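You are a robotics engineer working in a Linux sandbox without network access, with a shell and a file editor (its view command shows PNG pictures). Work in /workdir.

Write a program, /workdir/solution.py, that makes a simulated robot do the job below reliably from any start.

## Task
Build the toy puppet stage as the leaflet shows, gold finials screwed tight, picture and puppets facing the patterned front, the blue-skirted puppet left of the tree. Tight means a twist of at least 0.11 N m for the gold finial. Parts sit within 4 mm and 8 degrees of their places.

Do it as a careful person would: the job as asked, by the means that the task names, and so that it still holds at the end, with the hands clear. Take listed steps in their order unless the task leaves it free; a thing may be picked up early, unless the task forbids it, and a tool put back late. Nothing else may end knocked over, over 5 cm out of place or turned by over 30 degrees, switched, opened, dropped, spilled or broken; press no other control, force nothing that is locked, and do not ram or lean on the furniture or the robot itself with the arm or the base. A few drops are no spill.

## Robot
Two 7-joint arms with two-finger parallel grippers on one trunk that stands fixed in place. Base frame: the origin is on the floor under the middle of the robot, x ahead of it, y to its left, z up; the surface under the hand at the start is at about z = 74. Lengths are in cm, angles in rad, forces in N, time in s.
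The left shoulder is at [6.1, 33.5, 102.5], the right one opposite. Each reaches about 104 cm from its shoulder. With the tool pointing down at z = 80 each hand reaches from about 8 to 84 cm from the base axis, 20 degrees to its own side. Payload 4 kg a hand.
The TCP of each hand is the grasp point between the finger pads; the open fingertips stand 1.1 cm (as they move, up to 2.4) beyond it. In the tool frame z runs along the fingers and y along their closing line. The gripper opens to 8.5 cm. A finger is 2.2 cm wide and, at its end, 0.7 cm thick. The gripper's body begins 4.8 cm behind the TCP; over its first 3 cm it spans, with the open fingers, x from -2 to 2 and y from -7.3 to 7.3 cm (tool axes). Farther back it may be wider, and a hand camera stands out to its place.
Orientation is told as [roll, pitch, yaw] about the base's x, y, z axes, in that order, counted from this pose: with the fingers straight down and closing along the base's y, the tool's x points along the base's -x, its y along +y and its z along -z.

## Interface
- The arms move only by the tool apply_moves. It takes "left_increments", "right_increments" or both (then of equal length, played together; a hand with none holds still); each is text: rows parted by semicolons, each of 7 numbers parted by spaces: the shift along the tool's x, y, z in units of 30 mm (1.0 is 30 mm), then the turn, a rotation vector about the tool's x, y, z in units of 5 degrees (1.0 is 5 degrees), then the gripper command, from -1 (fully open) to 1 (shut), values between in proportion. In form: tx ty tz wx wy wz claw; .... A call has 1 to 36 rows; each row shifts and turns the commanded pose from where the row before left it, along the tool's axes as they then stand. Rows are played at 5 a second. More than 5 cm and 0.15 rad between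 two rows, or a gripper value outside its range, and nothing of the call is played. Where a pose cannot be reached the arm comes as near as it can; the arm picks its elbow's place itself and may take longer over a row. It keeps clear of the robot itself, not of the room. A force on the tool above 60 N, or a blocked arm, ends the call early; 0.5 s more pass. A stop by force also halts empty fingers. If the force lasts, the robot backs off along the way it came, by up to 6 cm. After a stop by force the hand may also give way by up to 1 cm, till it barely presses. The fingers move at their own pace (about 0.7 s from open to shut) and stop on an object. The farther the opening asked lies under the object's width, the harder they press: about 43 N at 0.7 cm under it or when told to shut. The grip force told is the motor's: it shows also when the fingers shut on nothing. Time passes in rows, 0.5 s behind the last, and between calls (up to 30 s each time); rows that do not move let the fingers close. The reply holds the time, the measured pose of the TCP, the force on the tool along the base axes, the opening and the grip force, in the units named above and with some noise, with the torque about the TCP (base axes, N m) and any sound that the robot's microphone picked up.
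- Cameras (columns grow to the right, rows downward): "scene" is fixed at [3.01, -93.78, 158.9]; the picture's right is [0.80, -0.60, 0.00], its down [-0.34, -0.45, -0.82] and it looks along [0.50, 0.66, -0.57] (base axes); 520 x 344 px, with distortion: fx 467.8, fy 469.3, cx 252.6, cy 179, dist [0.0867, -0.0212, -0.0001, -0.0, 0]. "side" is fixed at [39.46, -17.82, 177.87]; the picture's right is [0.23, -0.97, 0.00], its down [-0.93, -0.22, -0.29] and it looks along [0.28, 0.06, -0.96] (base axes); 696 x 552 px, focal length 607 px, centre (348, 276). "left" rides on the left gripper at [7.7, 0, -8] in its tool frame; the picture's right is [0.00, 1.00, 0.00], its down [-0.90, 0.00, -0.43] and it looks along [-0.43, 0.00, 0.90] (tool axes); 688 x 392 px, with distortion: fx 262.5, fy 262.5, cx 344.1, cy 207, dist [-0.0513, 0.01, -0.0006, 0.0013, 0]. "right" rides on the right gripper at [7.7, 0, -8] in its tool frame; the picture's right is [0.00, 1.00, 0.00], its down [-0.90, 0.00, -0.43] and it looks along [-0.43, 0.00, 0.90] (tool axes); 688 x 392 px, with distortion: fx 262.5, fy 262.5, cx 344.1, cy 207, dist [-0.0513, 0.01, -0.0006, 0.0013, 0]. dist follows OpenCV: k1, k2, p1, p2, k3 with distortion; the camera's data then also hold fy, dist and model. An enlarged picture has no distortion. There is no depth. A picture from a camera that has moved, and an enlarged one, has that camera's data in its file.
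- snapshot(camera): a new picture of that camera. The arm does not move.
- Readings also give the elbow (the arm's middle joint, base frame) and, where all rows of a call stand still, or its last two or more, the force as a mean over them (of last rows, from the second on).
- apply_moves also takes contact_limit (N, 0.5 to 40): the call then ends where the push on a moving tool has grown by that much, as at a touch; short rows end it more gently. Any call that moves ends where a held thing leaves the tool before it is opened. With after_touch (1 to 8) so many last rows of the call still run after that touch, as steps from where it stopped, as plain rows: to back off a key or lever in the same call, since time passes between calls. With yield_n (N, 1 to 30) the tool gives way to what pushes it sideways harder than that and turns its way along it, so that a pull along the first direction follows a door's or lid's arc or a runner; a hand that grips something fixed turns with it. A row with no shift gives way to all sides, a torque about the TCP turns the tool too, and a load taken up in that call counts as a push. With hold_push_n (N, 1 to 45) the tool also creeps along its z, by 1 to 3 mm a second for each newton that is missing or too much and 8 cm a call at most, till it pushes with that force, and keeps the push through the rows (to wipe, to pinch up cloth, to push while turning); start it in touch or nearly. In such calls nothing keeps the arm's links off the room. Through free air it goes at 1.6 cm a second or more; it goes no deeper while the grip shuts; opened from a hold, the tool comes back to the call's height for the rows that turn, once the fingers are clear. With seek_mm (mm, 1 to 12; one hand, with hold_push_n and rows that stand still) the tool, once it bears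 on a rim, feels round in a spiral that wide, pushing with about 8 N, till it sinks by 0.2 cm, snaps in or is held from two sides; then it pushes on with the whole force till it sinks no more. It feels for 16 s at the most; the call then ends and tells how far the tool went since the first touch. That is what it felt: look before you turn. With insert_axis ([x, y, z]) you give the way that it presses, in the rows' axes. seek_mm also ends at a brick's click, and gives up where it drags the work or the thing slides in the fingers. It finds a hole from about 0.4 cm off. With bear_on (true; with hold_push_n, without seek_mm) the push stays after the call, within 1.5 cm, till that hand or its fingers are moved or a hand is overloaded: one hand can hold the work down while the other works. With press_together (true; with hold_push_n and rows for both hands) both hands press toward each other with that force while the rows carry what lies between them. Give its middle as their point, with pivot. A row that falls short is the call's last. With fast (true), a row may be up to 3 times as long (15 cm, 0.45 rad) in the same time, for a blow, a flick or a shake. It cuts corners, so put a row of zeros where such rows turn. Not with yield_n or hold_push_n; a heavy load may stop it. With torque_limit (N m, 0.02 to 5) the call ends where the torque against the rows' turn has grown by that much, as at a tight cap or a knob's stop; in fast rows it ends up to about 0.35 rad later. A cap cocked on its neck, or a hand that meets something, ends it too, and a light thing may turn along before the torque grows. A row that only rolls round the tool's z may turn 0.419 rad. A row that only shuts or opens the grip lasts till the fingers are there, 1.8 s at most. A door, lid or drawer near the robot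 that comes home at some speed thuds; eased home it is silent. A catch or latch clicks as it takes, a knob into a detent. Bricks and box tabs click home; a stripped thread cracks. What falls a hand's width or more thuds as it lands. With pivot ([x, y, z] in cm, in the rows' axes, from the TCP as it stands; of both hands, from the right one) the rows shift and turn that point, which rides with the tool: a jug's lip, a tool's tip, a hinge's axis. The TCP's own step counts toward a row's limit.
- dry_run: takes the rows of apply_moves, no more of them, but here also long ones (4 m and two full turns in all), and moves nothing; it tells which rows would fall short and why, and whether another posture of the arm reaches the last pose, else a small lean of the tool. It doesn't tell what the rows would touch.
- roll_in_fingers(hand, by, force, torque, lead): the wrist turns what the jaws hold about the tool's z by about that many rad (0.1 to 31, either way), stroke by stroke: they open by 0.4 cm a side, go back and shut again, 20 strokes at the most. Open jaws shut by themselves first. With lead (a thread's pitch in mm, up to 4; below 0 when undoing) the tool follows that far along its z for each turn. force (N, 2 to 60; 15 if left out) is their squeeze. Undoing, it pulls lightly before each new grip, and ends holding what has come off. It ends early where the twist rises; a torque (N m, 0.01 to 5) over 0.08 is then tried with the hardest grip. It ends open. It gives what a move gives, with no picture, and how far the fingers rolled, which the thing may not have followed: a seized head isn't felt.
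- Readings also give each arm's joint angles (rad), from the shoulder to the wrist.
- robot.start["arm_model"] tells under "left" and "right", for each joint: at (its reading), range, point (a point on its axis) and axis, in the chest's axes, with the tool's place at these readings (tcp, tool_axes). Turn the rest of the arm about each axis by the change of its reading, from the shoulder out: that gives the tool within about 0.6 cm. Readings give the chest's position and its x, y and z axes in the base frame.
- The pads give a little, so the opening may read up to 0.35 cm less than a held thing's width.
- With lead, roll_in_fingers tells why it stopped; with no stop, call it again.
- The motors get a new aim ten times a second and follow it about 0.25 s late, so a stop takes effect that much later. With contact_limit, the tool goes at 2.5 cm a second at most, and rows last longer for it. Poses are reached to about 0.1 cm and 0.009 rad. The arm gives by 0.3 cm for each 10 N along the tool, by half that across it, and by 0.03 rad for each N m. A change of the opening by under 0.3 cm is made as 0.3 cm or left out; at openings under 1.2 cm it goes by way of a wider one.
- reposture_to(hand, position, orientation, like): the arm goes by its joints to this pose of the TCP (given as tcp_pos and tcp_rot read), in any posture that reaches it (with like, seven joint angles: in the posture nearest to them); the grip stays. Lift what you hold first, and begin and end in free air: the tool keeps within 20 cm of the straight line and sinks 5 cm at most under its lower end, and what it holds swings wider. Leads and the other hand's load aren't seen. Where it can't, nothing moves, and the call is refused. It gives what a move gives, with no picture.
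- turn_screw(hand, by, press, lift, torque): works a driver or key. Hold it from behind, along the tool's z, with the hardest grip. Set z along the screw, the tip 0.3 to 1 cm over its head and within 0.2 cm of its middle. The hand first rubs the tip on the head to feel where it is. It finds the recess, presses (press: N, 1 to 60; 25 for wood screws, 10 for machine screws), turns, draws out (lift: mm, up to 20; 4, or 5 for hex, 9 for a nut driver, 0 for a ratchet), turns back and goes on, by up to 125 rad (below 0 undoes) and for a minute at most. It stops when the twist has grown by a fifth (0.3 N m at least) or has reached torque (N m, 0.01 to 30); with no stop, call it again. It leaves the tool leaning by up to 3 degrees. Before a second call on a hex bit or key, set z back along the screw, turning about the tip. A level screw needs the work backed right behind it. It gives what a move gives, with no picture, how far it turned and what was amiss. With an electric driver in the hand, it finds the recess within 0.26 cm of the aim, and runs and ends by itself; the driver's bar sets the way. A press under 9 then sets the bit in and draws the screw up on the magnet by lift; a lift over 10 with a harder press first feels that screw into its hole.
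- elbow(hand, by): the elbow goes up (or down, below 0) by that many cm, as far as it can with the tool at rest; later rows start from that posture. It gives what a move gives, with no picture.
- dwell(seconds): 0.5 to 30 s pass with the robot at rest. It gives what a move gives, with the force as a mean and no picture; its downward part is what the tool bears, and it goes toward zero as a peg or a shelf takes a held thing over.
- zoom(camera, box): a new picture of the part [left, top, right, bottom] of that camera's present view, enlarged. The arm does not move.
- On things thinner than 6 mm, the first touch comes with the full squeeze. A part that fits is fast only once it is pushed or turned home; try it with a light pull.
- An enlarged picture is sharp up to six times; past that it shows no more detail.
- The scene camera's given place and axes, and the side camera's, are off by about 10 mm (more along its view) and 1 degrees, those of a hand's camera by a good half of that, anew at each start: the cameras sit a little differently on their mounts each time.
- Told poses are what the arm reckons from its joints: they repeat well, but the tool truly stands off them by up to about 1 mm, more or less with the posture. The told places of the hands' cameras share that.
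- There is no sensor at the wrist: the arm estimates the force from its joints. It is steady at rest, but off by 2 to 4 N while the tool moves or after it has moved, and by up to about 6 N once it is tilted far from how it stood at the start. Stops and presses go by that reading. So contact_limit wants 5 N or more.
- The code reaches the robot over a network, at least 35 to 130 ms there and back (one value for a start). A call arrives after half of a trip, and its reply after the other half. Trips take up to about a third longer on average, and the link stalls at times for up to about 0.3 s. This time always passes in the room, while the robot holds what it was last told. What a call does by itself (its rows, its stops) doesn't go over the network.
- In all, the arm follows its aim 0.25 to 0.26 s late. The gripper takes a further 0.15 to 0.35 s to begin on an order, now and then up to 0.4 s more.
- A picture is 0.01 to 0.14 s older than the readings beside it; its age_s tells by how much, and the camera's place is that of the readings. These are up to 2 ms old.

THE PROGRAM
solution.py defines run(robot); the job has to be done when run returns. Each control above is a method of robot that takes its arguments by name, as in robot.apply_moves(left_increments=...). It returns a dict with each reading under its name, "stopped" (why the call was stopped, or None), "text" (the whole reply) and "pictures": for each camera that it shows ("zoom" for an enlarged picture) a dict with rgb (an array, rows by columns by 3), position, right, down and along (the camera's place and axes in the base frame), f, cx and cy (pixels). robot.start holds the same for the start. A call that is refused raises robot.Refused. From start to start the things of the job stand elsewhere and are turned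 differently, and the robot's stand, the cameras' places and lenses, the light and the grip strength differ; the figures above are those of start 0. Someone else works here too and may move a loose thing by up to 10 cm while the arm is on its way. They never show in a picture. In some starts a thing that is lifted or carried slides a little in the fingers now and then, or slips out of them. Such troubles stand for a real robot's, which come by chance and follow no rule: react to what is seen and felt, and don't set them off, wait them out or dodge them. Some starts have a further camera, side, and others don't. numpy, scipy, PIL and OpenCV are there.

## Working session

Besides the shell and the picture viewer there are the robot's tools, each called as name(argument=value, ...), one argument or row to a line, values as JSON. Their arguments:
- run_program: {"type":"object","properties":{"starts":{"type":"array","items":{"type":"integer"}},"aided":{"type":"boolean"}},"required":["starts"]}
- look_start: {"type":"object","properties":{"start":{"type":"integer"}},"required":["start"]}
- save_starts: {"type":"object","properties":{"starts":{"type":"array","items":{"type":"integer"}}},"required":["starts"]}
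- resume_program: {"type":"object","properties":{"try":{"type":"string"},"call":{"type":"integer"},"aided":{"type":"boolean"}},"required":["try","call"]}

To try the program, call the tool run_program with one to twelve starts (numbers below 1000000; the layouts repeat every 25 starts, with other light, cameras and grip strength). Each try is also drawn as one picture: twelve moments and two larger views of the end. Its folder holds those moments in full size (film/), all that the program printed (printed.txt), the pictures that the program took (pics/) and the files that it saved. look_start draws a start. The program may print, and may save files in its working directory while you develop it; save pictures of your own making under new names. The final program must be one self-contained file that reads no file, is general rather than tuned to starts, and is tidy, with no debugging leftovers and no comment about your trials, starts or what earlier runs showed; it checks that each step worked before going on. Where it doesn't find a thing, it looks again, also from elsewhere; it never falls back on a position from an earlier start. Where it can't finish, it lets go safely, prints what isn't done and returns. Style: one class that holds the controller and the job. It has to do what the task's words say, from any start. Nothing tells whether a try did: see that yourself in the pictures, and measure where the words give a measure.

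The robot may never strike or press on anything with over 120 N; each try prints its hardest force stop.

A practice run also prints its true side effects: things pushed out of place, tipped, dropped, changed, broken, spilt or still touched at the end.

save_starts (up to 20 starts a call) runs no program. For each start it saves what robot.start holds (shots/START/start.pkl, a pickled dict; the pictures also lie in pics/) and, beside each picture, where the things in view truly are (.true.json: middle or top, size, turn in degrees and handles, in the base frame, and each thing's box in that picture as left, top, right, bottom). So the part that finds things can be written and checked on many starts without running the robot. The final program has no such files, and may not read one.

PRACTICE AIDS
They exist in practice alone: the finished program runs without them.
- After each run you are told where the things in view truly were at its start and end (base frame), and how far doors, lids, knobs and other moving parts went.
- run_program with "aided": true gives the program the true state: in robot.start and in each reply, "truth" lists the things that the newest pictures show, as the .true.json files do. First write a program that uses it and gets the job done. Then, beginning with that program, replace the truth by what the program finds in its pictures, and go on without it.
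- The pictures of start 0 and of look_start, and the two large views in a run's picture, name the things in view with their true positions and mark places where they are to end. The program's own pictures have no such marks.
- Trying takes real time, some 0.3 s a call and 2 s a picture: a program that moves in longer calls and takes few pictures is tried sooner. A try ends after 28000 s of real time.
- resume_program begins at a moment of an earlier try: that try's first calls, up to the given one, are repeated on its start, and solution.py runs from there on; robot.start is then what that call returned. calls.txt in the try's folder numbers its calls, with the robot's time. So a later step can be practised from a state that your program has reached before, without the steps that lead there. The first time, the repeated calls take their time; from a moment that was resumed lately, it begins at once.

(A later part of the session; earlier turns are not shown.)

```bash
cd /workdir/work; cat src/f_job.py | sed -n 520,900p
```

```text
        def heat(part, frame, level=None):
            looks = [template(part.form, frame, view, level) for view in views]
            return agreement(views, looks, copies(frame, shifts))

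        for quarter in range(quarters):
            frame = board.pose @ pose(rotation=turn(quarter * np.pi / 2 * Z))
            own = heat(board, frame) + 0.02 * frame[0, 0]
            for packing in board.packings:
                total = own + sum(heat(self.parts[name], frame @ socket, frame[2, 3])
                                  for name, socket in packing.items())
                options.append((total.max(), shifted(frame, shifts[total.argmax()]), packing))
        _, board.pose, best = max(options, key=lambda option: option[0])
        board.packings.sort(key=lambda packing: packing is not best)
        self.tidy(board)

    def tidy(self, board):
        """Takes a board to lie level, with all its parts straight in it. Gives that group."""
        board.pose = upright(board.pose)
        board.pose[2, 3] = self.table + BOARD_HEIGHT[board.name]
        for name, socket in board.packings[0].items():
            self.parts[name].pose, self.parts[name].base = board.pose @ socket, board.name
        return self.group(board)

    def calibrate(self, floor):
        """Measures how the cameras sit on the hands, from pictures of the floor."""
        views = [self.photo(hand, self.corners(floor)) for hand in HANDS]
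        for hand, side in SIDE.items():
            for offset, roll in (((-14, 12 * side, 36), -1.2 * side),
                                 ((-18, 0, 36), np.pi), ((-28, 16 * side, 34), 1.4 * side)):
                eye = floor.pose[:3, 3] + offset
                self.travel(hand, [(8 * abs(more), self.aimed(hand, eye, floor.pose[:3, 3],
                                                              roll + more))
                                   for more in spaced(0.6, 0.3)])
                views.append(self.photo(hand, self.corners(floor)))
            self.park(hand)
        for reaches in ((1.6, 1.0, 0.5), (0.4, 0.2)):
            fit([([floor], floor.pose, (1, 1, 0.1, 0.001, 0.001, 0.06))], views, [floor], reaches,
                self.mounts)
        if floor.fit < 0.4:
            raise RuntimeError("the cameras could not be measured against the floor")

    def survey(self):
        floor, finials = self.parts["floor"], [self.parts[name] for name in FINIALS]
        self.find([floor], self.search)
        self.need(floor)
        self.calibrate(floor)
        self.table = floor.pose[2, 3] - BOARD_HEIGHT["floor"]
        self.find(self.missing(), self.search)
        self.need(*(part for part in self.parts.values() if part.name != "leaflet"))
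        for part, frame in zip(finials, sorted((item.pose for item in finials),
                                               key=lambda frame: -frame[1, 3])):
            part.pose = frame
        foot = pose((*floor.pose[:2, 3], self.table), turn(np.arctan(np.tan(heading(floor.pose))) * Z))
        self.room = [self.keep_out(corners, foot) for corners in (TABLE, *ROOM)]

    # ------------------------------------------------------------------------------ picking

    def mouths(self, part):
        """Where a part's tips go in, by the measured poses of what takes them."""
        supports = [self.parts[name] for name in part.supports]
        return np.array([place(item.pose @ inv(item.seat) @ part.seat, mouth)
                         for item, mouth in zip(supports, part.use.mouths)])

    def entry(self, part, spin):
        """The pose in which a part's tips just meet their mouths."""
        mouths, tips = self.mouths(part), part.use.tips
        yaw = heading(self.parts["floor"].pose @ part.seat) + spin
        if len(tips) == 2:
            yaw = np.arctan2(*(mouths[0] - mouths[1])[:2] * (-1, 1))
        return pose(mouths.mean(0), turn(yaw * Z)) @ pose(-tips.mean(0))

    def hover(self, part, spin):
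        return shifted(self.entry(part, spin), self.parts["floor"].pose[:3, :3] @ part.use.hover)

    def lift_of(self, part):
        """How far a part has to rise to come clear of the others."""
        rises = np.arange(1.5, 20, 0.5)
        skin = np.insert(place(part.pose, part.form.skin), 3, 0, axis=1)
        gaps = clearance(skin + rises[:, None, None] * (0, 0, 1, 0), self.known(part))
        return rises[np.argmax(gaps > 0.9)] * Z

    def approach(self, hand, tool, depth):
        """The poses before a grip: where the hand looks first, and just short of the part."""
        arm = self.arms[hand]
        *farther, near = (leant_back(arm, tool @ pose(-(depth + more) * Z)) for more in (6, 3, 1))
        return next((far for far in farther if len(postures(arm, far))), near), near

    def stance_cost(self, hand, part, grip, stance):
        """What it costs to grip a part that stands at the first of a stance's poses and to take it
        through the others; infinite where the arm cannot, or the open hand has no room."""
        arm, tools = self.arms[hand], np.array(stance.frames) @ grip.pose
        far, near = self.approach(hand, tools[0], grip.depth)
        joints = [easiest(arm, tool) for tool in (near, tools[0], tools[-1])]
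        if any(posture is None for posture in joints):
            return np.inf
        opened, shut = hand_balls(grip.width + 2 * min(grip.gap, stance.gap)), hand_balls(grip.width)
        others = self.known(part) + self.room
        path = carried(opened, [far, *line(far, near, 3), *line(near, tools[0], 1)])
        if clearance(path, [Record(form=part.form, pose=stance.frames[0])]).min() < 0.3:
            return np.inf
        room = min(clearance(path, others).min(), clearance(carried(shut, tools), others).min(),
                   clearance(link_balls(arm, joints[0]), others) - 2)
        if room < 0.15:
            return np.inf
        repeats = np.dot((1, 5), apart(part.tried, tools[0])) < 2
        return strain(arm, np.array(joints)).max() + 3 * max(1 - room, 0) + 3 * repeats.sum()

    def ranked(self, hand, grip, stances):
        """The stances that are within an arm's reach with a grip, by the least that they cost."""
        arm, found = self.arms[hand], []
        for stance in stances:
            spans = norm(wrist_of(arm, np.array(stance.frames) @ grip.pose), axis=1)
            if 27 < spans.min() and spans.max() < arm.reach:
                found.append((stance.cost + 0.8 * max(spans.max() - arm.reach + 3, 0), stance))
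        return by_cost(found)

    def cheapest(self, hand, part, grip, stances):
        """The cost of the best of some stances for a grip, and that stance."""
        best, choice = np.inf, None
        for cost, stance in self.ranked(hand, grip, stances):
            if cost < best - 0.3:
                cost += self.stance_cost(hand, part, grip, stance)
                best, choice = (cost, stance) if cost < best else (best, choice)
        return best, choice

    def pick_stances(self, part):
        """The turns in which a part can be taken as standing, each with its lift."""
        lift, twins = self.lift_of(part), part.use.twins
        picks = [(0.0, part.pose @ pose(rotation=turn(k * 2 * np.pi / twins * Z)))
                 for k in range(twins)]
        if twins == 2 and not part.fallen:
            picks = [(3.0 * (frame[0, 0] < 0), frame) for _, frame in picks]
        if part.kind == "backdrop" and part.base:
            picks.append((6.0, part.pose @ pose(rotation=turn(-0.05 * Y))))
        return [Record(cost=cost, gap=WIDE_GAP, frames=[frame, shifted(frame, lift)])
                for cost, frame in picks]

    def place_stances(self, part):
        """The turns in which a part can go in, each seated, just above that and hovering."""
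        use, stances = part.use, []
        for spin in np.arange(use.twins if use.twins > 2 else 1) * 2 * np.pi / use.twins:
            entry = self.entry(part, spin)
            frames = [shifted(entry, rise * Z) for rise in (use.short - use.depth, 0.8)]
            stances.append(Record(cost=0.0, gap=SMALL_GAP, spin=spin,
                                  frames=[*frames, self.hover(part, spin)]))
        return stances

    def taking_grips(self, part):
        """For each hand, the grips in which it may take a part over, with their costs: those in
        which it can place the part, and those from below that let the other hand take it back."""
        places, below = self.place_stances(part), spare_pinches(part, pose(rotation=TOOL_DOWN), [])
        placing = {hand: by_cost((grip.cost + self.cheapest(hand, part, grip, places)[0], grip)
                                 for grip in part.use.grips) for hand in HANDS}
        return {hand: by_cost(placing[hand] + [
            (AWKWARD + grip.cost + takeover(grip.pose, grip.width, placing[OTHER[hand]])[0], grip)
            for grip in below]) for hand in HANDS}

    def choose_grip(self, part, anyhow):
        """The hand and grip that suit both where a part lies and where it goes, or None.
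        To get it `anyhow`, it may also be one from which the other hand can take the part over."""
        picks, places = self.pick_stances(part), self.place_stances(part)
        grips = part.use.grips + [narrowed(grip) for grip in part.use.grips]
        if anyhow:
            takers = self.taking_grips(part)
            for pick in picks[:2 if part.use.twins == 2 else 1]:
                grips += spare_pinches(part, pick.frames[0], self.known(part) + self.room)
        options = []
        for hand, grip in itertools.product(HANDS, grips):
            ranks = self.ranked(hand, grip, picks), self.ranked(hand, grip, places)
            if ranks[0] and (ranks[1] or anyhow):
                least = grip.cost + sum(rank[0][0] for rank in ranks if rank)
                options.append((least, hand, grip))
        best, plan = np.inf, None
        for least, hand, grip in by_cost(options):
            if least > best - 0.3:
                break
            cost, pick = self.cheapest(hand, part, grip, picks)
            if grip.cost + cost < best:
                onward = self.cheapest(hand, part, grip, places)[0]
                passing = anyhow and onward > AWKWARD
                if passing:
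                    onward = AWKWARD + takeover(grip.pose, grip.width, takers[OTHER[hand]])[0]
                if grip.cost + cost + onward < best:
                    best = grip.cost + cost + onward
                    plan = Record(hand=hand, grip=grip, passing=passing,
                                  stance=inv(part.pose) @ pick.frames[0])
        return plan

    def spot(self, hand, part):
        """Measures a part before the hand that is about to take it."""
        base, before, giver = self.parts[part.base or part.name], part.pose, self.holding(part)
        middle, corners = place(before, part.form.middle), self.corners(part)
        views = [self.photo(hand, np.vstack([corners + 3 * side for side in (X, -X, Y, -Y)]))]
        if giver:
            views.append(self.photo(giver, corners))
            self.follow_slide(giver, part, views)
            freedoms = self.held_freedoms(giver, part, 1)
        elif part.base:
            views.append(self.photo(hand, self.corners(base)))
            freedoms = [(self.group(base), base.pose, SLIDING), ([part], before, STANDING)]
        else:
            part.pose = before if part.fallen else self.guesses(part, [before], views, 3)[0].pose
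            freedoms = [([part], pose(middle), SLIDING)]
        fit(freedoms, views, self.known(), (1.0, 0.4, 0.15))
        if part.base not in (None, "floor") and part.fit < 0.5:
            leans = [trial(part, part.pose @ pose(rotation=turn(lean * Y)), (part.pose, TIPPING),
                           views, self.known(), (0.6, 0.3, 0.15)) for lean in (0, -0.06, 0.06)]
            vars(part).update(vars(max(leans, key=lambda guess: guess.score)))
        if giver:
            part.in_hand = inv(self.tool(giver)) @ part.pose
        elif part.use.twins > 2:
            part.pose = facing_as(part.pose, before)
        if borne_out(self.group(base)) < 0.35 or borne_out([part]) < 0.25:
            self.forget(base)
            raise RuntimeError(f"the {part.name} is not where it was")
        if norm(place(part.pose, part.form.middle) - middle) > 1.5:
            raise RuntimeError(f"the {part.name} was moved")

    def reach_for(self, hand, part, grip, stance, then=()):
        """Brings the open fingers round a part, looking twice on the way."""
        def goal():
            return part.pose @ stance @ grip.pose

        self.jaws[hand], offered = grip.width + 2 * grip.gap, bool(self.holding(part))
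        part.tried = np.vstack([part.tried, [goal()]])
        far, near = self.approach(hand, goal(), grip.depth + 3 * offered)
        self.travel(hand, [(0, far)], [*line(far, near), *line(near, goal()), *then], not offered)
        self.spot(hand, part)
        self.slide(hand, self.approach(hand, goal(), grip.depth)[1], 1.2)
        self.spot(hand, part)
        self.slide(hand, self.approach(hand, goal(), grip.depth)[1])
        if not self.feel(hand, goal(), 0.5):
            raise RuntimeError(f"the fingers met something on the way to the {part.name}")
        self.settle(hand, goal(), goal()[:3, 3], 0.06)
        if np.dot(apart(self.tool(hand), goal()), (1, 5)) > 0.7:
            raise RuntimeError(f"the {hand} hand falls short of the {part.name}")
        return goal()

    def grasp(self, hand, part, grip, stance):
        """Closes a hand on a part."""
        goal = self.reach_for(hand, part, grip, stance)
        offset = inv(self.tool(hand)) @ goal
        self.set_jaws(hand, 0)
        if abs(self.state[hand + "_opening"] - grip.width) > 0.4:
            self.set_jaws(hand, grip.width + 2 * grip.gap)
            raise RuntimeError(f"the fingers did not close on the {part.name}")
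        part.in_hand = nudge(np.r_[offset[:3, 3] * (1, 0, 1), turn_of(offset) * Y]) @ inv(grip.pose)
        self.held, part.grip, part.goes = {hand: part, OTHER[hand]: None}, grip, 0

    def choose_drag(self, part):
        """The hand, its press on a part and the shift that best take that part into the open."""
        skin, stances = np.insert(place(part.pose, part.form.skin) + 0.4 * Z, 3, 0, axis=1), []
        for way in (turn(azimuth * Z) @ X for azimuth in np.arange(16) * np.pi / 8):
            shifts = np.outer(np.arange(8), way)
            gaps = clearance(skin + np.insert(shifts[1:, None], 3, 0, axis=2), self.known(part))
            rolls = any(abs(way @ (part.pose @ axle)[:3, 2]) < 0.85 for axle in part.use.axles)
            if skin[:, 0].min() + shifts[-1, 0] > TABLE_FRONT and gaps.min() > -0.3 and not rolls:
                stances.append(Record(cost=5 * way[0] - gaps.sum(), gap=0, shift=shifts[-1],
                                      frames=[part.pose, *copies(part.pose, shifts - STANDOFF * Z)]))
        for grips in presses(part):
            options = [(grip.cost + cost, hand, grip, stance.shift)
                       for hand, grip in itertools.product(HANDS, grips)
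                       for cost, stance in [self.cheapest(hand, part, grip, stances)] if stance]
            if options:
                return by_cost(options)[0][1:]
        raise RuntimeError(f"neither hand can get at the {part.name}")

    def drag(self, part):
        """Draws a fallen part out of a tight spot, under the shut fingertips."""
        hand, grip, shift = self.choose_drag(part)
        goal = self.reach_for(hand, part, grip, np.eye(4))
        self.forget(part)
        self.feel(hand, shifted(goal, -(STANDOFF + 0.3) * Z), 0.2)
        self.play(hand, line(self.tool(hand), shifted(self.tool(hand), shift), 0.3),
                  hold_push_n=TOUCH, contact_limit=2.5 * TOUCH)
        self.slide(hand, within_reach(self.arms[hand], shifted(self.tool(hand), 5 * Z)))

    def pick(self, part):
        """Takes a part and lifts it clear. Gives the hand that holds it."""
        plan = self.choose_grip(part, part.fallen) or self.choose_grip(part, True)
        if plan is None:
            if part.fallen and spare_pinches(part, part.pose, self.room):
                self.drag(part)
            raise RuntimeError(f"no grip suited the {part.name}")
        lift, part.passing = self.lift_of(part), plan.passing
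        self.grasp(plan.hand, part, plan.grip, plan.stance)
        if part.base:
            board = self.parts[part.base]
            socket = board.packings[0][part.name]
            board.packings = [packing for packing in board.packings if packing.pop(part.name) is socket]
        part.base, part.haunts = None, [part.pose, self.parts["floor"].pose @ part.seat]
        self.slide(plan.hand, within_reach(self.arms[plan.hand], shifted(self.tool(plan.hand), lift)))
        return plan.hand

    # ------------------------------------------------------------------------- handing over

    def meeting_cost(self, hand, tool, part):
        """What it costs a hand to come straight up to a pose in free air; infinite if it cannot."""
        arm, path = self.arms[hand], line(tool, tool @ pose(-13 * Z))
        wrists = wrist_of(arm, np.array([tool, path[-1]]))
        spans = norm(wrists, axis=1)
        if spans.min() < 32 or spans.max() > arm.reach - 3 or wrists[:, 0].min() < 8:
            return np.inf
        joints = easiest(arm, path[-1])
        trail = None if joints is None else follow(arm, joints, [*path[::-1], tool])
        balls = carried(hand_balls(WIDEST)[::3], [tool, path[-1]])
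        if trail is None or clearance(balls, self.known(part) + self.room).min() < 3:
            return np.inf
        return strain(arm, trail).max()

    def meetings(self, giver, part, grip):
        """Poses of a hand in which the other can take a part from it, with what each costs."""
        goals = []
        for rotation in Rotation.from_quat(self.dice.normal(size=(1500, 4))).as_matrix():
            frame = pose(self.dice.uniform(*MEETING_SPACE), rotation) @ pose(-part.form.middle)
            tools = {giver: frame @ inv(part.in_hand), OTHER[giver]: frame @ grip.pose}
            if tools["left"][1, 2] < tools["right"][1, 2] - 0.6:
                cost = sum(self.meeting_cost(hand, tool, part) for hand, tool in tools.items())
                if cost < np.inf:
                    goals.append((3 * cost, tools[giver]))
        return goals

    def hand_over(self, giver, part):
        """Passes a part to the other hand, for the sake of a better grip. Gives that hand."""
        taker, first = OTHER[giver], part.grip
        grip = takeover(inv(part.in_hand), first.width, self.taking_grips(part)[taker])[1]
        if grip is None:
            raise RuntimeError(f"the {taker} hand has no room to take the {part.name} over")
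        self.park(taker)
        self.travel(giver, self.meetings(giver, part, grip))
        self.grasp(taker, part, grip, np.eye(4))
        part.passing = not self.cheapest(taker, part, grip, self.place_stances(part))[1]
        self.release(giver, first)
        return taker

    # ------------------------------------------------------------------------------ placing

    def junctions(self, part):
        """For each tip, two rings of six marks round it and one round its mouth."""
        ring = lathe([(0.7, 0)], count=6)
        return [np.vstack([tip + ring + 0.3 * Z, tip + ring + 1.6 * Z, mouth + ring])
                for tip, mouth in zip(place(part.pose, part.use.tips), self.mouths(part))]

    def junction_photos(self, hand, part):
        eye, views = self.camera(hand)[:3, 3], []
        balls = np.vstack([self.robot_balls(side) for side in HANDS])
        lens = Record(pose=self.camera(hand), cover=np.full((392, 688), np.inf),
                      **vars(self.lenses[hand]))
        for k, marks in enumerate(self.junctions(part)):
            if (norm(eye - marks[0]) < 62 and pixels(lens, marks)[2].all()
                    and self.visible(eye, marks, balls) > 0.3):
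                views.append(self.photo(hand, np.vstack([marks, marks[-6:] - 1.5 * Z])))
                views[-1].junction, views[-1].sight = k, unit(eye - marks.mean(0))
        return views

    def sightings(self, hand, part, tip):
        """Pictures of a whole part, and close ones of where it goes in.

        If a tip is given, the other hand moves until that tip was seen from two sides.
        """
        observer, corners = OTHER[hand], self.corners(part)
        corners = np.vstack([corners + 1.5 * Z, corners - 3 * Z])
        wholes, details = [self.photo(hand, corners)], self.junction_photos(hand, part)
        for moves_left in (0,) if tip is None else (3, 2, 1, 0):
            more = self.junction_photos(observer, part)
            if more or tip is None:
                wholes.append(self.photo(observer, corners))
            details += more
            sights = [view.sight for view in details if view.junction == tip]
            if (not moves_left or len(wholes) > 1 and doubt(sights) < CROSSED
                    or not self.watch(observer, self.junctions(part)[tip], sights, len(wholes) == 1)):
                break
        return wholes, details

    def stage_freedoms(self, part, afresh):
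        """How the stage may have shifted, and within it the parts that take another."""
        floor = self.parts["floor"]
        group = [item for item in (self.tidy(floor) if afresh else self.group(floor))
                 if item is not part]
        freedoms = [(group, floor.pose, np.multiply(RESTING, 3 if afresh else 1))]
        for support in group:
```

```bash
cd /workdir/work; cat src/f_job.py | sed -n 900,1220p
```

```text
        for support in group:
            if support.name in part.supports and support is not floor:
                riders = [item for item in group
                          if len(part.supports) == 1 and support.name in item.supports]
                freedoms.append(([support, *riders], support.pose, SWAYING))
        return freedoms

    def held_freedoms(self, hand, part, share):
        """How a held part may have shifted between the pads, and rolled if it is round."""
        return [([part], self.tool(hand) @ pose(Z), np.multiply(PINCHED, share)),
                *(([part], part.pose @ axle, np.multiply(ROLLING, share)) for axle in part.use.axles)]

    def follow_slide(self, hand, part, views):
        """Finds a held part anew if it has slid or swung between the pads."""
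        tool, parts = self.tool(hand), self.known()
        pad, closing = tool @ pose(Z), tool[:3, 1]
        best = trial(part, part.pose, (pad, PINCHED), views, parts, (0.6, 0.3))
        for swing, shift in ((0.3, 2.4), (1.0, 3.6)):
            frames = [about(pad[:3, 3], angle * closing) @ part.pose for angle in spaced(swing, 0.1)]
            shifts = grid(spaced(shift, 0.3), [0], spaced(shift, 0.3)) @ tool[:3, :3].T
            slid = trial(part, match(part.form, views, frames, shifts, closing)[1], (pad, PINCHED),
                         views, parts, (0.6, 0.3))
            if slid.score > best.score + 0.15:
                best, part.pose = slid, slid.pose
            if best.fit > 0.45:
                return

    def measure(self, hand, part, tip=None):
        """Measures a held part against what it goes into; afresh and closely at a given tip."""
        wholes, details = self.sightings(hand, part, tip)
        tool, afresh = self.tool(hand), tip is not None
        if afresh:
            askew = turn_of(inv(tool) @ part.pose @ part.grip.pose) * (1, 0, 1)
            square = about(place(part.pose, part.form.middle), -tool[:3, :3] @ askew) @ part.pose
            for axle in part.use.axles:
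                square = facing_as(square @ axle, part.pose @ axle) @ inv(axle)
            part.pose = square
        self.follow_slide(hand, part, wholes)
        freedoms = self.stage_freedoms(part, afresh)
        fit(self.held_freedoms(hand, part, 1 if afresh else 0.3) + freedoms, wholes + details,
            self.known(), (0.6, 0.3, 0.12) if afresh else (0.3, 0.12))
        part.in_hand = inv(tool) @ part.pose
        if part.fit < 0.25:
            raise RuntimeError(f"the {part.name} could not be made out in the fingers")
        if borne_out(freedoms[0][0]) < 0.3:
            raise RuntimeError("the stage is not where it was")

    def sunk(self, part):
        """How far each tip stands under its mouth; far below zero if it is beside it."""
        offsets = self.mouths(part) - place(part.pose, part.use.tips)
        return np.where(norm(offsets[:, :2], axis=1) < 0.8, offsets[:, 2], -np.inf)

    def poise(self, hand, part, k, offset):
        """Holds one tip of a part just over its mouth. Of two, that on the hand's side leads."""
        tips, goal = part.use.tips, self.entry(part, part.spin)
        if len(tips) == 2:
            goal = goal @ pose(rotation=turn(-SIDE[hand] * LEAD / np.ptp(tips[:, 1]) * X))
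        point = self.mouths(part)[k] + offset
        goal = shifted(goal, point - place(goal, tips[k])) @ inv(part.in_hand)
        rise = (point - place(part.pose, tips[k]))[2]
        if rise > 0.15:
            self.slide(hand, within_reach(self.arms[hand], shifted(self.tool(hand), rise * Z)), 0.3)
        if apart(self.tool(hand), goal)[0] > 1.5:
            hover = self.parts["floor"].pose[:3, :3] @ part.use.hover
            self.slide(hand, shifted(goal, hover - offset), 0.5)
            self.feel(hand, goal)
        return goal, point

    def enter(self, hand, part):
        """Brings each tip of a held part into its mouth, one after the other."""
        tips = range(len(part.use.tips))[::SIDE[hand]]
        self.measure(hand, part, tips[0])
        arm, rises = self.arms[hand], np.outer((0, part.use.short - part.use.depth), Z)
        tools = copies(self.entry(part, part.spin) @ inv(part.in_hand), rises)
        if (clearance(carried(hand_balls(part.grip.width), tools[1]), self.known(part)) < -0.3
                or norm(wrist_of(arm, tools), axis=1).max() > arm.reach + 0.8):
            part.passing = True
            raise RuntimeError(f"the {part.name} has slid too far in the fingers to be put in")
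        for k in tips:
            for offset in TRIAL_OFFSETS:
                if self.sunk(part)[k] > 0.25:
                    break
                self.slide(hand, self.poise(hand, part, k, 0.4 * Z)[0], 0.3)
                self.measure(hand, part, k)
                offset = self.parts["floor"].pose[:3, :3] @ offset
                self.settle(hand, *self.poise(hand, part, k, 0.3 * Z + offset))
                self.feel(hand, shifted(self.tool(hand), -0.8 * Z), 0.12)
                self.measure(hand, part)
            if self.sunk(part)[k] < 0.25:
                raise RuntimeError(f"the {part.name} would not go in")

    def lower(self, hand, part):
        """Levels a part that has entered and lowers it home."""
        home = part.use.depth - part.use.short
        for _ in range(3):
            entry = self.entry(part, part.spin)
            sunk = entry[2, 3] - part.pose[2, 3]
            for depth in np.r_[np.arange(sunk + 0.3, home - 1, 4.0), max(home - 0.4, sunk)]:
                self.feel(hand, shifted(entry, -depth * Z) @ inv(part.in_hand), 0.35)
            self.feel(hand, shifted(self.tool(hand), -0.6 * Z), 0.12)
            self.measure(hand, part)
            if self.sunk(part).min() > home - 0.25:
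                return
        raise RuntimeError(f"the {part.name} would not go home")

    def way_out(self, hand, depth):
        """The path on which open fingers leave their work, leant away from what they would brush."""
        tool, options = self.tool(hand), []
        for lean in grid(spaced(0.2, 0.1), spaced(0.2, 0.1), [0]):
            start = within_reach(self.arms[hand], tool @ pose(rotation=turn(lean)))
            far, near = self.approach(hand, start, depth)
            path = line(tool, start, 0.3, 0.04) + line(start, near, 0.8) + line(near, far)
            balls = carried(self.load_balls(hand), path)
            gaps = np.minimum(clearance(balls, self.known() + self.room),
                              ball_gap(balls, self.robot_balls(OTHER[hand])))
            options.append(((np.maximum(0.6 - gaps, 0) ** 2).sum() + 2 * norm(lean), path))
        return by_cost(options)[0][1]

    def release(self, hand, grip):
        self.held[hand] = None
        self.set_jaws(hand, grip.width + 2 * min(grip.gap, SMALL_GAP))
        self.play(hand, self.way_out(hand, grip.depth))

    def lay_down(self, hand, part):
        """Lays a held part on a free spot of the table or, failing that, puts it where it stood."""
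        others, skin = self.known(part), np.insert(part.form.skin, 3, 0, axis=1)
        balls = carried(hand_balls(part.grip.width + 2 * SMALL_GAP), inv(part.in_hand))[0]
        options = [(30, part.haunts[0])]
        for rest in FALLEN[part.kind].rests:
            for x, y, yaw in self.dice.uniform(*LAYING_SPACE, (200, 3)):
                frame = pose((x, y, self.table + 0.8), turn(yaw * Z)) @ resting(part.form, rest)
                height = place(frame, part.form.middle)[2] - self.table
                room = clearance(carried(skin, frame), others)[0]
                if (height < 3.6 and room > 1
                        and clearance(carried(balls, frame), others + self.room)[0] > 0):
                    options.append((height - 2 * room, frame))
        self.travel(hand, [(cost, shifted(frame, 3.5 * Z) @ inv(part.in_hand))
                           for cost, frame in options])
        self.feel(hand, shifted(self.tool(hand), -4.5 * Z), 0.2)
        self.release(hand, part.grip)
        self.forget(part)

    def check(self, hand, part, short=0.0):
        """Makes sure that a part which has been let go sits in its place, or `short` above it."""
        floor = self.parts["floor"]
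        for tip in (None, 0):
            wholes, details = self.sightings(hand, part, tip)
            freedoms = self.stage_freedoms(part, tip is not None)
            fit([([part], part.pose, LOOSE), *freedoms], wholes + details, self.known())
            seat = floor.pose @ part.seat
            if part.use.twins > 2:
                part.pose = facing_as(part.pose, seat)
            if (part.fit > 0.25 and apart(part.pose, seat)[1] < 0.12
                    and self.sunk(part).min() > part.use.depth - short - 0.25):
                part.base, floor.packings[0][part.name] = "floor", shifted(part.seat, short * Z)
                return
        raise RuntimeError(f"the {part.name} does not sit in its place")

    # ----------------------------------------------------------------------------- screwing

    def choose_stroke(self, part, frame):
        """The hand, grip and longest run of stances in which a finial can be turned clockwise."""
        others, options = self.known(part) + self.room, []
        for count in (31, 21, 16, 11, 6):
            for hand, grip, first in itertools.product(HANDS, part.use.grips, np.arange(12) * 0.26):
                stances = np.array([pose(angle * PITCH / (2 * np.pi) * Z, turn((first + angle) * Z))
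                                    for angle in -STROKE_STEP * np.arange(count)])
                arm, tools = self.arms[hand], frame @ stances @ grip.pose
                if norm(wrist_of(arm, tools), axis=1).max() > arm.reach - 1:
                    continue
                joints = easiest(arm, tools[count // 2])
                trails = [] if joints is None else [
                    follow(arm, joints, half) for half in (tools[count // 2::-1], tools[count // 2:])]
                if trails and all(trail is not None for trail in trails):
                    options.append((strain(arm, np.vstack(trails)).max() + grip.cost / 2,
                                    hand, grip, stances))
            for cost, hand, grip, stances in by_cost(options):
                balls = carried(hand_balls(grip.width + 2 * grip.gap), frame @ stances @ grip.pose)
                if cost < 4 and clearance(balls, others).min() > 0.15:
                    return hand, grip, stances
            options.clear()
        raise RuntimeError(f"neither hand can turn the {part.name}")

    def stroke(self, hand, part, squeeze, tools):
        """Grips a finial, turns it through some poses, lets go and turns back."""
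        width = part.use.grips[0].width
        self.settle(hand, tools[0], part.pose[:3, 3], 0.07)
        self.set_jaws(hand, width - squeeze)
        if self.state[hand + "_opening"] < width - 0.25:
            raise RuntimeError(f"the {part.name} is not between the fingers")
        self.play(hand, tools[1:])
        self.set_jaws(hand, width + 1.0)
        self.play(hand, tools[apart(np.array(tools), self.tool(hand))[1].argmin()::-1])

    def flutes(self, hand, part):
        """Measures a finial between the open fingers. Gives the ripple of its flutes."""
        view = self.photo(hand, self.corners(part))
        fit([([part], part.pose, CENTRING)], [view], self.known())
        if part.fit < 0.3:
            raise RuntimeError(f"the {part.name} is not between the fingers")
        return fluting(view, part)

    def screw(self, part):
        """Turns a finial down its thread in a light grip, in short strokes toward the end, until its
        flutes no longer follow the fingers. A little turn in a firm grip then adds to that twist."""
        floor, period = self.parts["floor"], 2 * np.pi / FLUTES
        hand, grip, stances = self.choose_stroke(part, upright(floor.pose @ part.seat))
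        part.pose = facing_as(part.pose, floor.pose @ part.seat)
        self.reach_for(hand, part, grip, stances[0], part.pose @ stances @ grip.pose)
        part.pose = upright(part.pose)
        ripple, slips = self.flutes(hand, part), 0
        for _ in range(int(1.3 * THREAD / (SHORT_STROKE * STROKE_STEP))):
            shortest = SHORT_STROKE - (slips > 0 and part.turned > THREAD + 0.55)
            steps = int(np.clip((THREAD - part.turned) / STROKE_STEP, shortest, len(stances) - 1))
            angle = steps * STROKE_STEP
            self.stroke(hand, part, FIRM if slips else LIGHT,
                        list(part.pose @ stances[:steps + 1] @ grip.pose))
            part.turned += angle
            part.pose = shifted(part.pose, -angle * PITCH / (2 * np.pi) * Z * (part.turned < THREAD))
            floor.packings[0][part.name] = shifted(
                part.seat, max(1 - part.turned / THREAD, 0) * part.use.short * Z)
            before, ripple = ripple, self.flutes(hand, part)
            lag = (angle - np.angle(np.vdot(before, ripple)) / FLUTES + 0.1) % period - 0.1
            part.turned -= lag
            if slips and (lag < 0.2 or slips > 1):
                self.release(hand, grip)
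                return self.check(hand, part)
            if lag > 0.2:
                slips += part.turned > THREAD
                part.turned = max(part.turned, THREAD + 0.1)
        raise RuntimeError(f"the {part.name} does not get tight")

    # ------------------------------------------------------------------------------ the job

    def install(self, part):
        self.need(self.parts["floor"], part)
        if part.base != "floor":
            hand, places = self.holding(part) or self.pick(part), self.place_stances(part)
            part.goes += 1
            if part.goes > GOES:
                self.lay_down(hand, part)
                raise RuntimeError(f"the {part.name} has to be taken afresh")
            while part.passing:
                hand = self.hand_over(hand, part)
            part.spin = (self.cheapest(hand, part, part.grip, places)[1] or places[0]).spin
            self.travel(hand, [(0, self.hover(part, part.spin) @ inv(part.in_hand))])
            self.enter(hand, part)
            self.lower(hand, part)
            self.release(hand, part.grip)
            self.check(hand, part, part.use.short)
            part.turned = 0.0
        if part.kind == "finial":
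            self.screw(part)
        part.done = True

    def inspect(self):
        """Looks at the finished stage once more, and closely at any part that seems amiss."""
        floor = self.parts["floor"]
        self.need(floor)
        views = self.overlook()
        self.tidy(floor)
        self.confirm(floor, views)
        self.need(floor)
        for part in self.group(floor):
            if part is not floor and borne_out([part]) < 0.35:
                part.done = False
                self.check("left", part)
                part.done = True

    def retreat(self, hand):
        """Draws a hand back from its work: an empty one along its fingers, a full one upward."""
        arm, part, tool = self.arms[hand], self.held[hand], self.tool(hand)
        if part:
            self.slide(hand, within_reach(arm, shifted(tool, self.lift_of(part))))
            self.park(hand)
        elif self.jaws[hand] < WIDEST:
            self.set_jaws(hand, max(self.jaws[hand], self.state[hand + "_opening"] + SMALL_GAP))
            self.play(hand, self.way_out(hand, 3))

    def recover(self):
        """Clears the hands, looks over the table and searches for whatever has moved."""
        for hand in HANDS:
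            self.retreat(hand)
        views = self.overlook()
        for part in self.known():
            if not part.base and part.pose is not None and not self.holding(part):
                self.confirm(part, views)
        self.find([part for part in self.missing() if not part.use], self.search)
        self.find([part for part in self.missing() if part.use], self.rummage)

    def persist(self, step, *arguments):
        """Tries a step until it works. Tells whether it did."""
        for attempt in range(ATTEMPTS):
            try:
                if attempt:
                    self.recover()
                step(*arguments)
                return True
            except (RuntimeError, self.robot.Refused) as trouble:
                print(trouble)
        return False

    def withdraw(self, hand):
        """Puts down what a hand still holds, and takes the hand away."""
        self.retreat(hand)
        if self.held[hand]:
            self.lay_down(hand, self.held[hand])
        self.park(hand)

    def build(self):
        parts = [self.parts[name] for name, *_ in STEPS]
        if self.persist(self.survey) and all(self.persist(self.install, part) for part in parts):
            self.persist(self.inspect)
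        for hand in sorted(HANDS, key=lambda hand: self.held[hand] is not None):
            self.persist(self.withdraw, hand)
        undone = [part.name for part in parts if not part.done]
        print("Not done: " + ", ".join(undone) if undone else "The stage is built.")


def run(robot):
    StageBuilder(robot).build()
```

```bash
cd /workdir/work; cat src/b_kit.py; awk '{print substr($0,1,230)}' ../runs/055_start812/calls.txt | sed -n 200,330p | awk '{printf "%s %s %s | ", $1,$2,$4} END {print ""}'; ls ../runs/055_start812/ ../runs/055_start812/film; ls ../runs/055_start812/pics | grep png | tr '\n' ' ' | cut -c1-5000
```

```text
# ------------------------------------------------------------------------------------ kit

FILM = 0.004
ROUND, ROUND_SIDES = (0.13, 0.13, 0.13), (0.13, 0.13, 0)
SIDES = (1, -1)
POST_AT, STUD_AT = (4.2, 12.5), (4.2, 12.56)
TRESTLE_AT = (-3.8, 9.2)
FIGURE_STEP = 5.65
FLUTES, THREAD, PITCH = 10, 6 * 2 * np.pi, 0.08
BOARD_HEIGHT = {"floor": 2.4, "post holder": 2.2, "figure holder": 2.2}


def floor_shape():
    sockets = [block(a, b, (0, 2 * FILM)) + (at[0], side * at[1], 0) for side in SIDES
               for at, a, b in ((POST_AT, 0.65, 0.65), (TRESTLE_AT, 1.05, 0.55))]
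    return shape([piece("umber", block(7, 14.8, (-2.4, 0))),
                  piece("brown", block(7, 14.8, (0, FILM)))]
                 + [piece("brown", mouth, "hole") for mouth in sockets], 1.2, turns=24)


def holder_shape(depth, width):
    return shape([piece("wood", block(depth / 2, width / 2, (-2.2, 0)))], 1.2, turns=24)


def leaflet_shape():
    lean = pose(0.6 * Z, turn(np.radians(29) * Y))
    prints = [block((-FILM, 0), y, z) for y, z in (((-17.3, -2.9), (1.55, 8.35)),
                                                   ((6.7, 13.5), (2.8, 9)))]
    return shape([piece("paper", place(lean, block((0, 0.3), 21, (0, 29.8))))]
                 + [piece("ink", place(lean, patch)) for patch in prints], 1.5, 14, 1.6)


def post_shape():
    bands = [piece("gold", block(1 + FILM, 1 + FILM, z), rounding=ROUND_SIDES)
             for z in ((0.65, 1.85), (13.15, 14.35))]
    stud = piece("gold", lathe([(0.24, 15), (0.24, 17.66), (0.13, 17.8)],
                               shift=(POST_AT[1] - STUD_AT[1]) * Y, count=12))
    diamond = plate((-1 - FILM, 1 + FILM), [(0, -0.52), (0.52, 0), (0, 0.52)])
    diamonds = [piece("gold", diamond + z * Z) for z in 3.1 + 2.2 * np.arange(5)]
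    groove = piece("red", block(0.3, (1, 1 + 2 * FILM), (2, 13)), "hole")
    return shape([piece("red", block(1, 1, (0, 15)), rounding=ROUND),
                  piece("wood", block(0.6, 0.6, (-1.7, 0))), stud, groove, *bands, *diamonds],
                 0.4, turns=36)


def backdrop_shape():
    board = plate((-0.25, 0.25), [(11.75, 0), (12.05, 0.3), (12.05, 14.8)])
    paints = [("red", 11.67, (4, 14.55), "solid"), ("cream", 10.7, (4, 13.6), "solid"),
              ("green", 11.67, (0.27, 4), "solid"), ("green", 11.8, (3.4, 5.3), "vague")]
    return shape([piece("wood", board)]
                 + [piece(colour, block((-0.25 - (k + 1) * FILM, -0.25), y, z), role)
                    for k, (colour, y, z, role) in enumerate(paints)], 0.6, turns=48)


def gable_shape():
    crest = plate((-0.65, 0.65), [(8.6, 1.6), (7.4, 2.25), (0.2, 5.4)])
    holes = [piece("red", block(0.27, 0.27, (1.6, 1.6 + FILM)) + side * STUD_AT[1] * Y, "hole")
             for side in SIDES]
    return shape([piece("red", block(1, 13.7, (0, 1.6)), rounding=ROUND), piece("gold", crest),
                  *holes], 0.6, turns=48)


def finial_shape():
    body = lathe([(0.92, 0), (1.245, 0.33), (1.245, 1.44), (0.1, 2.9)])
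    return shape([piece("gold", body)], 0.3, turns=12)


def trestle_shape():
    horns = [block(sorted((side * 0.95, side * 2.2)), 0.7, (0, 4.2)) for side in SIDES]
    caps = [block(sorted((side * (0.95 - FILM), side * (2.2 + FILM))), 0.7 + FILM,
                  (3.75, 4.2 + FILM)) for side in SIDES]
    return shape([piece("black", block(2.2, 0.7, (0, 2.4)), rounding=ROUND),
                  piece("wood", block(1, 0.5, (-1.7, 0)))]
                 + [piece("black", horn, rounding=ROUND) for horn in horns]
                 + [piece("gold", cap, rounding=ROUND) for cap in caps], 0.35, turns=16)


def trunk_shape():
    angles = np.linspace(-1, 1, 9) * np.arcsin(1.4 / 1.65)
    body = np.array([(side * 1.65 * np.cos(a), y, 1.65 * np.sin(a))
                     for side in SIDES for a in angles for y in (-8.45, 8.45)])
    ends = [piece("wood", block(0.9, sorted((side * 8.45, side * 9.9)), 0.9), rounding=[0.06] * 3)
            for side in SIDES]
    holes = [piece("lime", lathe([(0.34, 1.4), (0.34, 1.4 + FILM)], shift=k * FIGURE_STEP * Y,
                                 count=12), "hole") for k in (-1, 0, 1)]
    return shape([piece("lime", body), *ends, *holes], 0.6, turns=36)


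def pin():
    return piece("gold", lathe([(0.18, -1.77), (0.3, -1.6), (0.3, 0)], count=12))


def puppet_shape(skirt, skin):
    pairs = []
    for side in SIDES:
        elbow = (0, side * 1.55, 3.17)
        pairs += [piece(skin, limb((0, side, 4.7), elbow, 0.27)),
                  piece("gold", limb(elbow, (-0.97, side * 0.77, 2.78), 0.18)),
                  piece("gold", limb((0.25, side * 0.6, 5.9), (0.25, side * 0.6, 6.9), 0.28))]
    return shape([piece(skirt, lathe([(1.33, 0), (0.86, 2.85)], count=12)),
                  piece("gold", lathe([(0.83, 2.85), (0.83, 3.25)], count=12)),
                  piece("black", lathe([(0.8, 3.25), (1, 4.4), (0.55, 4.9)], 0.78, count=12)),
                  piece(skin, lathe([(0.45, 4.9), (0.76, 5.9), (0.76, 6.9)], 1.1, -0.05 * X, 12)),
                  piece(skin, limb((-0.75, 0, 6.6), (-1.2, 0, 6.1), 0.15)),
                  piece("black", lathe([(0.35, 5.6), (0.72, 6.2), (0.72, 6.9)], 1, 0.38 * X, 12)),
                  piece("gold", lathe([(0.92, 6.9), (0.85, 7.7), (0.2, 8.8)], count=12)),
                  pin(), *pairs], 0.35, turns=24)


def tree_shape():
    rim = [(1.7, 0), (2.8, 2.7), (2.6, 4.2), (0.85, 8.0), (0.02, 9.4)]
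    leaf = [(1.47, 0.25), (2.42, 2.8), (2.27, 4.1), (0.6, 7.9), (0.02, 8.9)]
    return shape([piece("gold", plate((-0.3, 0.3), rim)),
                  piece("green", plate((-0.3 - FILM, 0.3 + FILM), leaf)), pin()], 0.4, turns=24)


SHAPES = {
    "floor": floor_shape(), "post holder": holder_shape(16, 17),
    "figure holder": holder_shape(15.5, 26), "leaflet": leaflet_shape(),
    "post": post_shape(), "backdrop": backdrop_shape(),
    "gable": gable_shape(), "finial": finial_shape(), "trestle": trestle_shape(),
    "trunk": trunk_shape(), "tree": tree_shape(), "blue puppet": puppet_shape("blue", "cream"),
    "red puppet": puppet_shape("brown", "red"),
}
200 249.6 zoom | 201 249.6 zoom | 202 249.7 zoom | 203 249.8 zoom | 204 251.5 apply_moves | 205 254.7 apply_moves | 206 258.0 apply_moves | 207 261.2 apply_moves | 208 262.9 apply_moves | 209 264.4 apply_moves | 210 266.1 apply_moves | 211 266.1 zoom | 212 266.2 zoom | 213 266.3 zoom | 214 268.4 apply_moves | 215 270.1 apply_moves | 216 270.2 zoom | 217 270.2 zoom | 218 270.3 zoom | 219 272.2 apply_moves | 220 274.0 apply_moves | 221 274.1 zoom | 222 274.1 zoom | 223 274.2 zoom | 224 281.3 apply_moves | 225 285.8 apply_moves | 226 291.9 apply_moves | 227 291.9 zoom | 228 292.0 zoom | 229 292.1 zoom | 230 292.2 zoom | 231 292.3 zoom | 232 292.3 zoom | 233 292.4 zoom | 234 292.5 zoom | 235 292.6 zoom | 236 296.9 apply_moves | 237 297.0 zoom | 238 297.0 zoom | 239 297.1 zoom | 240 297.2 zoom | 241 300.6 apply_moves | 242 300.7 zoom | 243 300.8 zoom | 244 307.3 apply_moves | 245 307.3 zoom | 246 307.4 zoom | 247 307.5 zoom | 248 310.4 apply_moves | 249 314.9 apply_moves | 250 318.9 elbow | 251 324.9 apply_moves | 252 325.0 zoom | 253 325.1 zoom | 254 325.1 zoom | 255 325.2 zoom | 256 325.3 zoom | 257 325.4 zoom | 258 325.5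 zoom | 259 325.6 zoom | 260 325.7 zoom | 261 331.4 apply_moves | 262 336.6 apply_moves | 263 342.9 apply_moves | 264 342.9 zoom | 265 343.0 zoom | 266 345.5 apply_moves | 267 345.6 zoom | 268 345.7 zoom | 269 347.0 apply_moves | 270 350.6 apply_moves | 271 351.8 apply_moves | 272 352.7 apply_moves | 273 353.9 apply_moves | 274 354.8 apply_moves | 275 358.8 apply_moves | 276 364.7 apply_moves | 277 367.5 apply_moves | 278 370.9 apply_moves | 279 370.9 zoom | 280 371.0 zoom | 281 373.6 apply_moves | 282 373.6 zoom | 283 373.7 zoom | 284 375.1 apply_moves | 285 377.8 apply_moves | 286 378.8 apply_moves | 287 380.1 apply_moves | 288 381.3 apply_moves | 289 385.3 apply_moves | 290 388.9 apply_moves | 291 391.7 apply_moves | 292 391.8 zoom | 293 391.8 zoom | 294 397.0 apply_moves | 295 397.1 zoom | 296 397.2 zoom | 297 397.2 zoom | 298 399.6 apply_moves | 299 402.1 apply_moves | 300 403.1 apply_moves | 301 403.1 zoom | 302 403.2 zoom | 303 403.2 zoom | 304 403.3 zoom | 305 411.2 apply_moves | 306 411.3 zoom | 307 411.3 zoom | 308 411.4 zoom | 309 413.5 apply_moves | 310 414.5 apply_moves | 311 416.6 apply_moves | 312 416.7 zoom | 313 416.8 zoom | 314 416.8 zoom | 315 416.9 zoom | 316 417.0 zoom | 317 418.7 apply_moves | 318 420.3 apply_moves | 319 420.3 zoom | 320 420.4 zoom | 321 420.5 zoom | 322 420.5 zoom | 323 420.6 zoom | 324 424.4 apply_moves | 325 424.5 zoom | 326 424.5 zoom | 327 426.6 apply_moves | 328 427.6 apply_moves | 329 429.8 apply_moves | 330 429.8 zoom | 
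../runs/055_start812/:
calls.txt
film
film.png
pics
printed.txt
solution.py

../runs/055_start812/film:
00_0s.png
01_42s.png
02_67s.png
03_107s.png
04_151s.png
05_214s.png
06_268s.png
07_385s.png
08_540s.png
09_707s.png
10_788s.png
11_878s.png
000_left.png 000_right.png 000_scene.png 000_side.png 005_zoom.png 006_zoom.png 007_zoom.png 008_zoom.png 009_zoom.png 010_zoom.png 013_zoom.png 017_zoom.png 020_zoom.png 024_zoom.png 027_zoom.png 038_zoom.png 044_zoom.png 045_zoom.png 046_zoom.png 048_zoom.png 049_zoom.png 050_zoom.png 051_zoom.png 053_zoom.png 054_zoom.png 055_zoom.png 056_zoom.png 057_zoom.png 058_zoom.png 060_zoom.png 061_zoom.png 062_zoom.png 064_zoom.png 065_zoom.png 068_zoom.png 069_zoom.png 079_zoom.png 080_zoom.png 081_zoom.png 082_zoom.png 086_zoom.png 087_zoom.png 088_zoom.png 089_zoom.png 095_zoom.png 096_zoom.png 097_zoom.png 098_zoom.png 102_zoom.png 103_zoom.png 107_zoom.png 108_zoom.png 110_zoom.png 111_zoom.png 114_zoom.png 115_zoom.png 122_zoom.png 125_zoom.png 126_zoom.png 128_zoom.png 129_zoom.png 134_zoom.png 135_zoom.png 136_zoom.png 138_zoom.png 139_zoom.png 147_zoom.png 148_zoom.png 149_zoom.png 152_zoom.png 153_zoom.png 154_zoom.png 158_zoom.png 159_zoom.png 160_zoom.png 162_zoom.png 163_zoom.png 165_zoom.png 166_zoom.png 177_zoom.png 178_zoom.png 181_zoom.png 182_zoom.png 187_zoom.png 188_zoom.png 189_zoom.png 190_zoom.png 191_zoom.png 193_zoom.png 194_zoom.png 201_zoom.png 202_zoom.png 203_zoom.png 204_zoom.png 206_zoom.png 207_zoom.png 208_zoom.png 209_zoom.png 215_zoom.png 216_zoom.png 217_zoom.png 218_zoom.png 221_zoom.png 222_zoom.png 223_zoom.png 224_zoom.png 230_zoom.png 231_zoom.png 232_zoom.png 233_zoom.png 242_zoom.png 243_zoom.png 244_zoom.png 248_zoom.png 249_zoom.png 250_zoom.png 253_zoom.png 254_zoom.png 255_zoom.png 260_zoom.png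 261_zoom.png 262_zoom.png 263_zoom.png 264_zoom.png 265_zoom.png 266_zoom.png 267_zoom.png 268_zoom.png 270_zoom.png 271_zoom.png 272_zoom.png 273_zoom.png 275_zoom.png 276_zoom.png 279_zoom.png 280_zoom.png 281_zoom.png 287_zoom.png 288_zoom.png 289_zoom.png 290_zoom.png 291_zoom.png 292_zoom.png 293_zoom.png 294_zoom.png 295_zoom.png 300_zoom.png 301_zoom.png 303_zoom.png 304_zoom.png 316_zoom.png 317_zoom.png 319_zoom.png 320_zoom.png 330_zoom.png 331_zoom.png 333_zoom.png 334_zoom.png 335_zoom.png 339_zoom.png 340_zoom.png 341_zoom.png 342_zoom.png 345_zoom.png 346_zoom.png 347_zoom.png 351_zoom.png 352_zoom.png 353_zoom.png 354_zoom.png 355_zoom.png 358_zoom.png 359_zoom.png 360_zoom.png 361_zoom.png 362_zoom.png 364_zoom.png 365_zoom.png 369_zoom.png 370_zoom.png 371_zoom.png 372_zoom.png 374_zoom.png 375_zoom.png 376_zoom.png 377_zoom.png 378_zoom.png 386_zoom.png 387_zoom.png 388_zoom.png 389_zoom.png 390_zoom.png 400_zoom.png 401_zoom.png 402_zoom.png 403_zoom.png 407_zoom.png 408_zoom.png 409_zoom.png 410_zoom.png 414_zoom.png 415_zoom.png 416_zoom.png 417_zoom.png 422_zoom.png 423_zoom.png 424_zoom.png 425_zoom.png 426_zoom.png 427_zoom.png 428_zoom.png 429_zoom.png 430_zoom.png 432_zoom.png 433_zoom.png 434_zoom.png 435_zoom.png 438_zoom.png 439_zoom.png 440_zoom.png 442_zoom.png 443_zoom.png 444_zoom.png 449_zoom.png 450_zoom.png 451_zoom.png 452_zoom.png 453_zoom.png 454_zoom.png 459_zoom.png 460_zoom.png 461_zoom.png 462_zoom.png 463_zoom.png 464_zoom.png 466_zoom.png 467_zoom.png 468_zoom.png 469_zoom.png 470_zoom.png 471_zoom.png 476_zoom.png 477_zoom.png 478_zoom.png 479_zoom.png 480_zoom.png 481_zoom.png 491_zoom.png 492_zoom.png 496_zoom.png 497_zoom.png 501_zoom.png 502_zoom.png 507_zoom.png 508_zoom.png 509_zoom.png 510_zoom.png 511_zoom.png 512_zoom.png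 513_zoom.png 514_zoom.png 515_zoom.png 518_zoom.png 519_zoom.png 520_zoom.png 521_zoom.png 523_zoom.png 524_zoom.png 525_zoom.png 529_zoom.png 530_zoom.png 531_zoom.png 532_zoom.png 533_zoom.png 534_zoom.png 535_zoom.png 536_zoom.png 537_zoom.png 542_zoom.png 543_zoom.png 545_zoom.png 546_zoom.png 557_zoom.png 558_zoom.png 560_zoom.png 561_zoom.png 569_zoom.png 570_zoom.png 572_zoom.png 573_zoom.png 574_zoom.png 576_zoom.png 577_zoom.png 578_zoom.png 581_zoom.png 582_zoom.png 583_zoom.png 588_zoom.png 589_zoom.png 590_zoom.png 591_zoom.png 592_zoom.png 594_zoom.png 595_zoom.png 596_zoom.png 600_zoom.png 601_zoom.png 602_zoom.png 603_zoom.png 604_zoom.png 607_zoom.png 608_zoom.png 609_zoom.png 610_zoom.png 611_zoom.png 613_zoom.png 614_zoom.png 620_zoom.png 621_zoom.png 622_zoom.png 623_zoom.png 625_zoom.png 626_zoom.png 627_zoom.png 628_zoom.png 632_zoom.png 633_zoom.png 634_zoom.png 635_zoom.png 643_zoom.png 644_zoom.png 645_zoom.png 649_zoom.png 650_zoom.png 651_zoom.png 655_zoom.png 656_zoom.png 657_zoom.png 662_zoom.png 663_zoom.png 664_zoom.png 665_zoom.png 666_zoom.png 667_zoom.png 668_zoom.png 669_zoom.png 670_zoom.png 672_zoom.png 673_zoom.png 674_zoom.png 675_zoom.png 677_zoom.png 678_zoom.png 681_zoom.png 682_zoom.png 683_zoom.png 695_zoom.png 696_zoom.png 697_zoom.png 698_zoom.png 699_zoom.png 700_zoom.png 701_zoom.png 702_zoom.png 703_zoom.png 712_zoom.png 713_zoom.png 714_zoom.png 715_zoom.png 716_zoom.png 717_zoom.png 718_zoom.png 719_zoom.png 720_zoom.png 729_zoom.png 730_zoom.png 731_zoom.png 732_zoom.png 733_zoom.png 734_zoom.png 735_zoom.png 736_zoom.png 737_zoom.png 747_zoom.png 748_zo
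```

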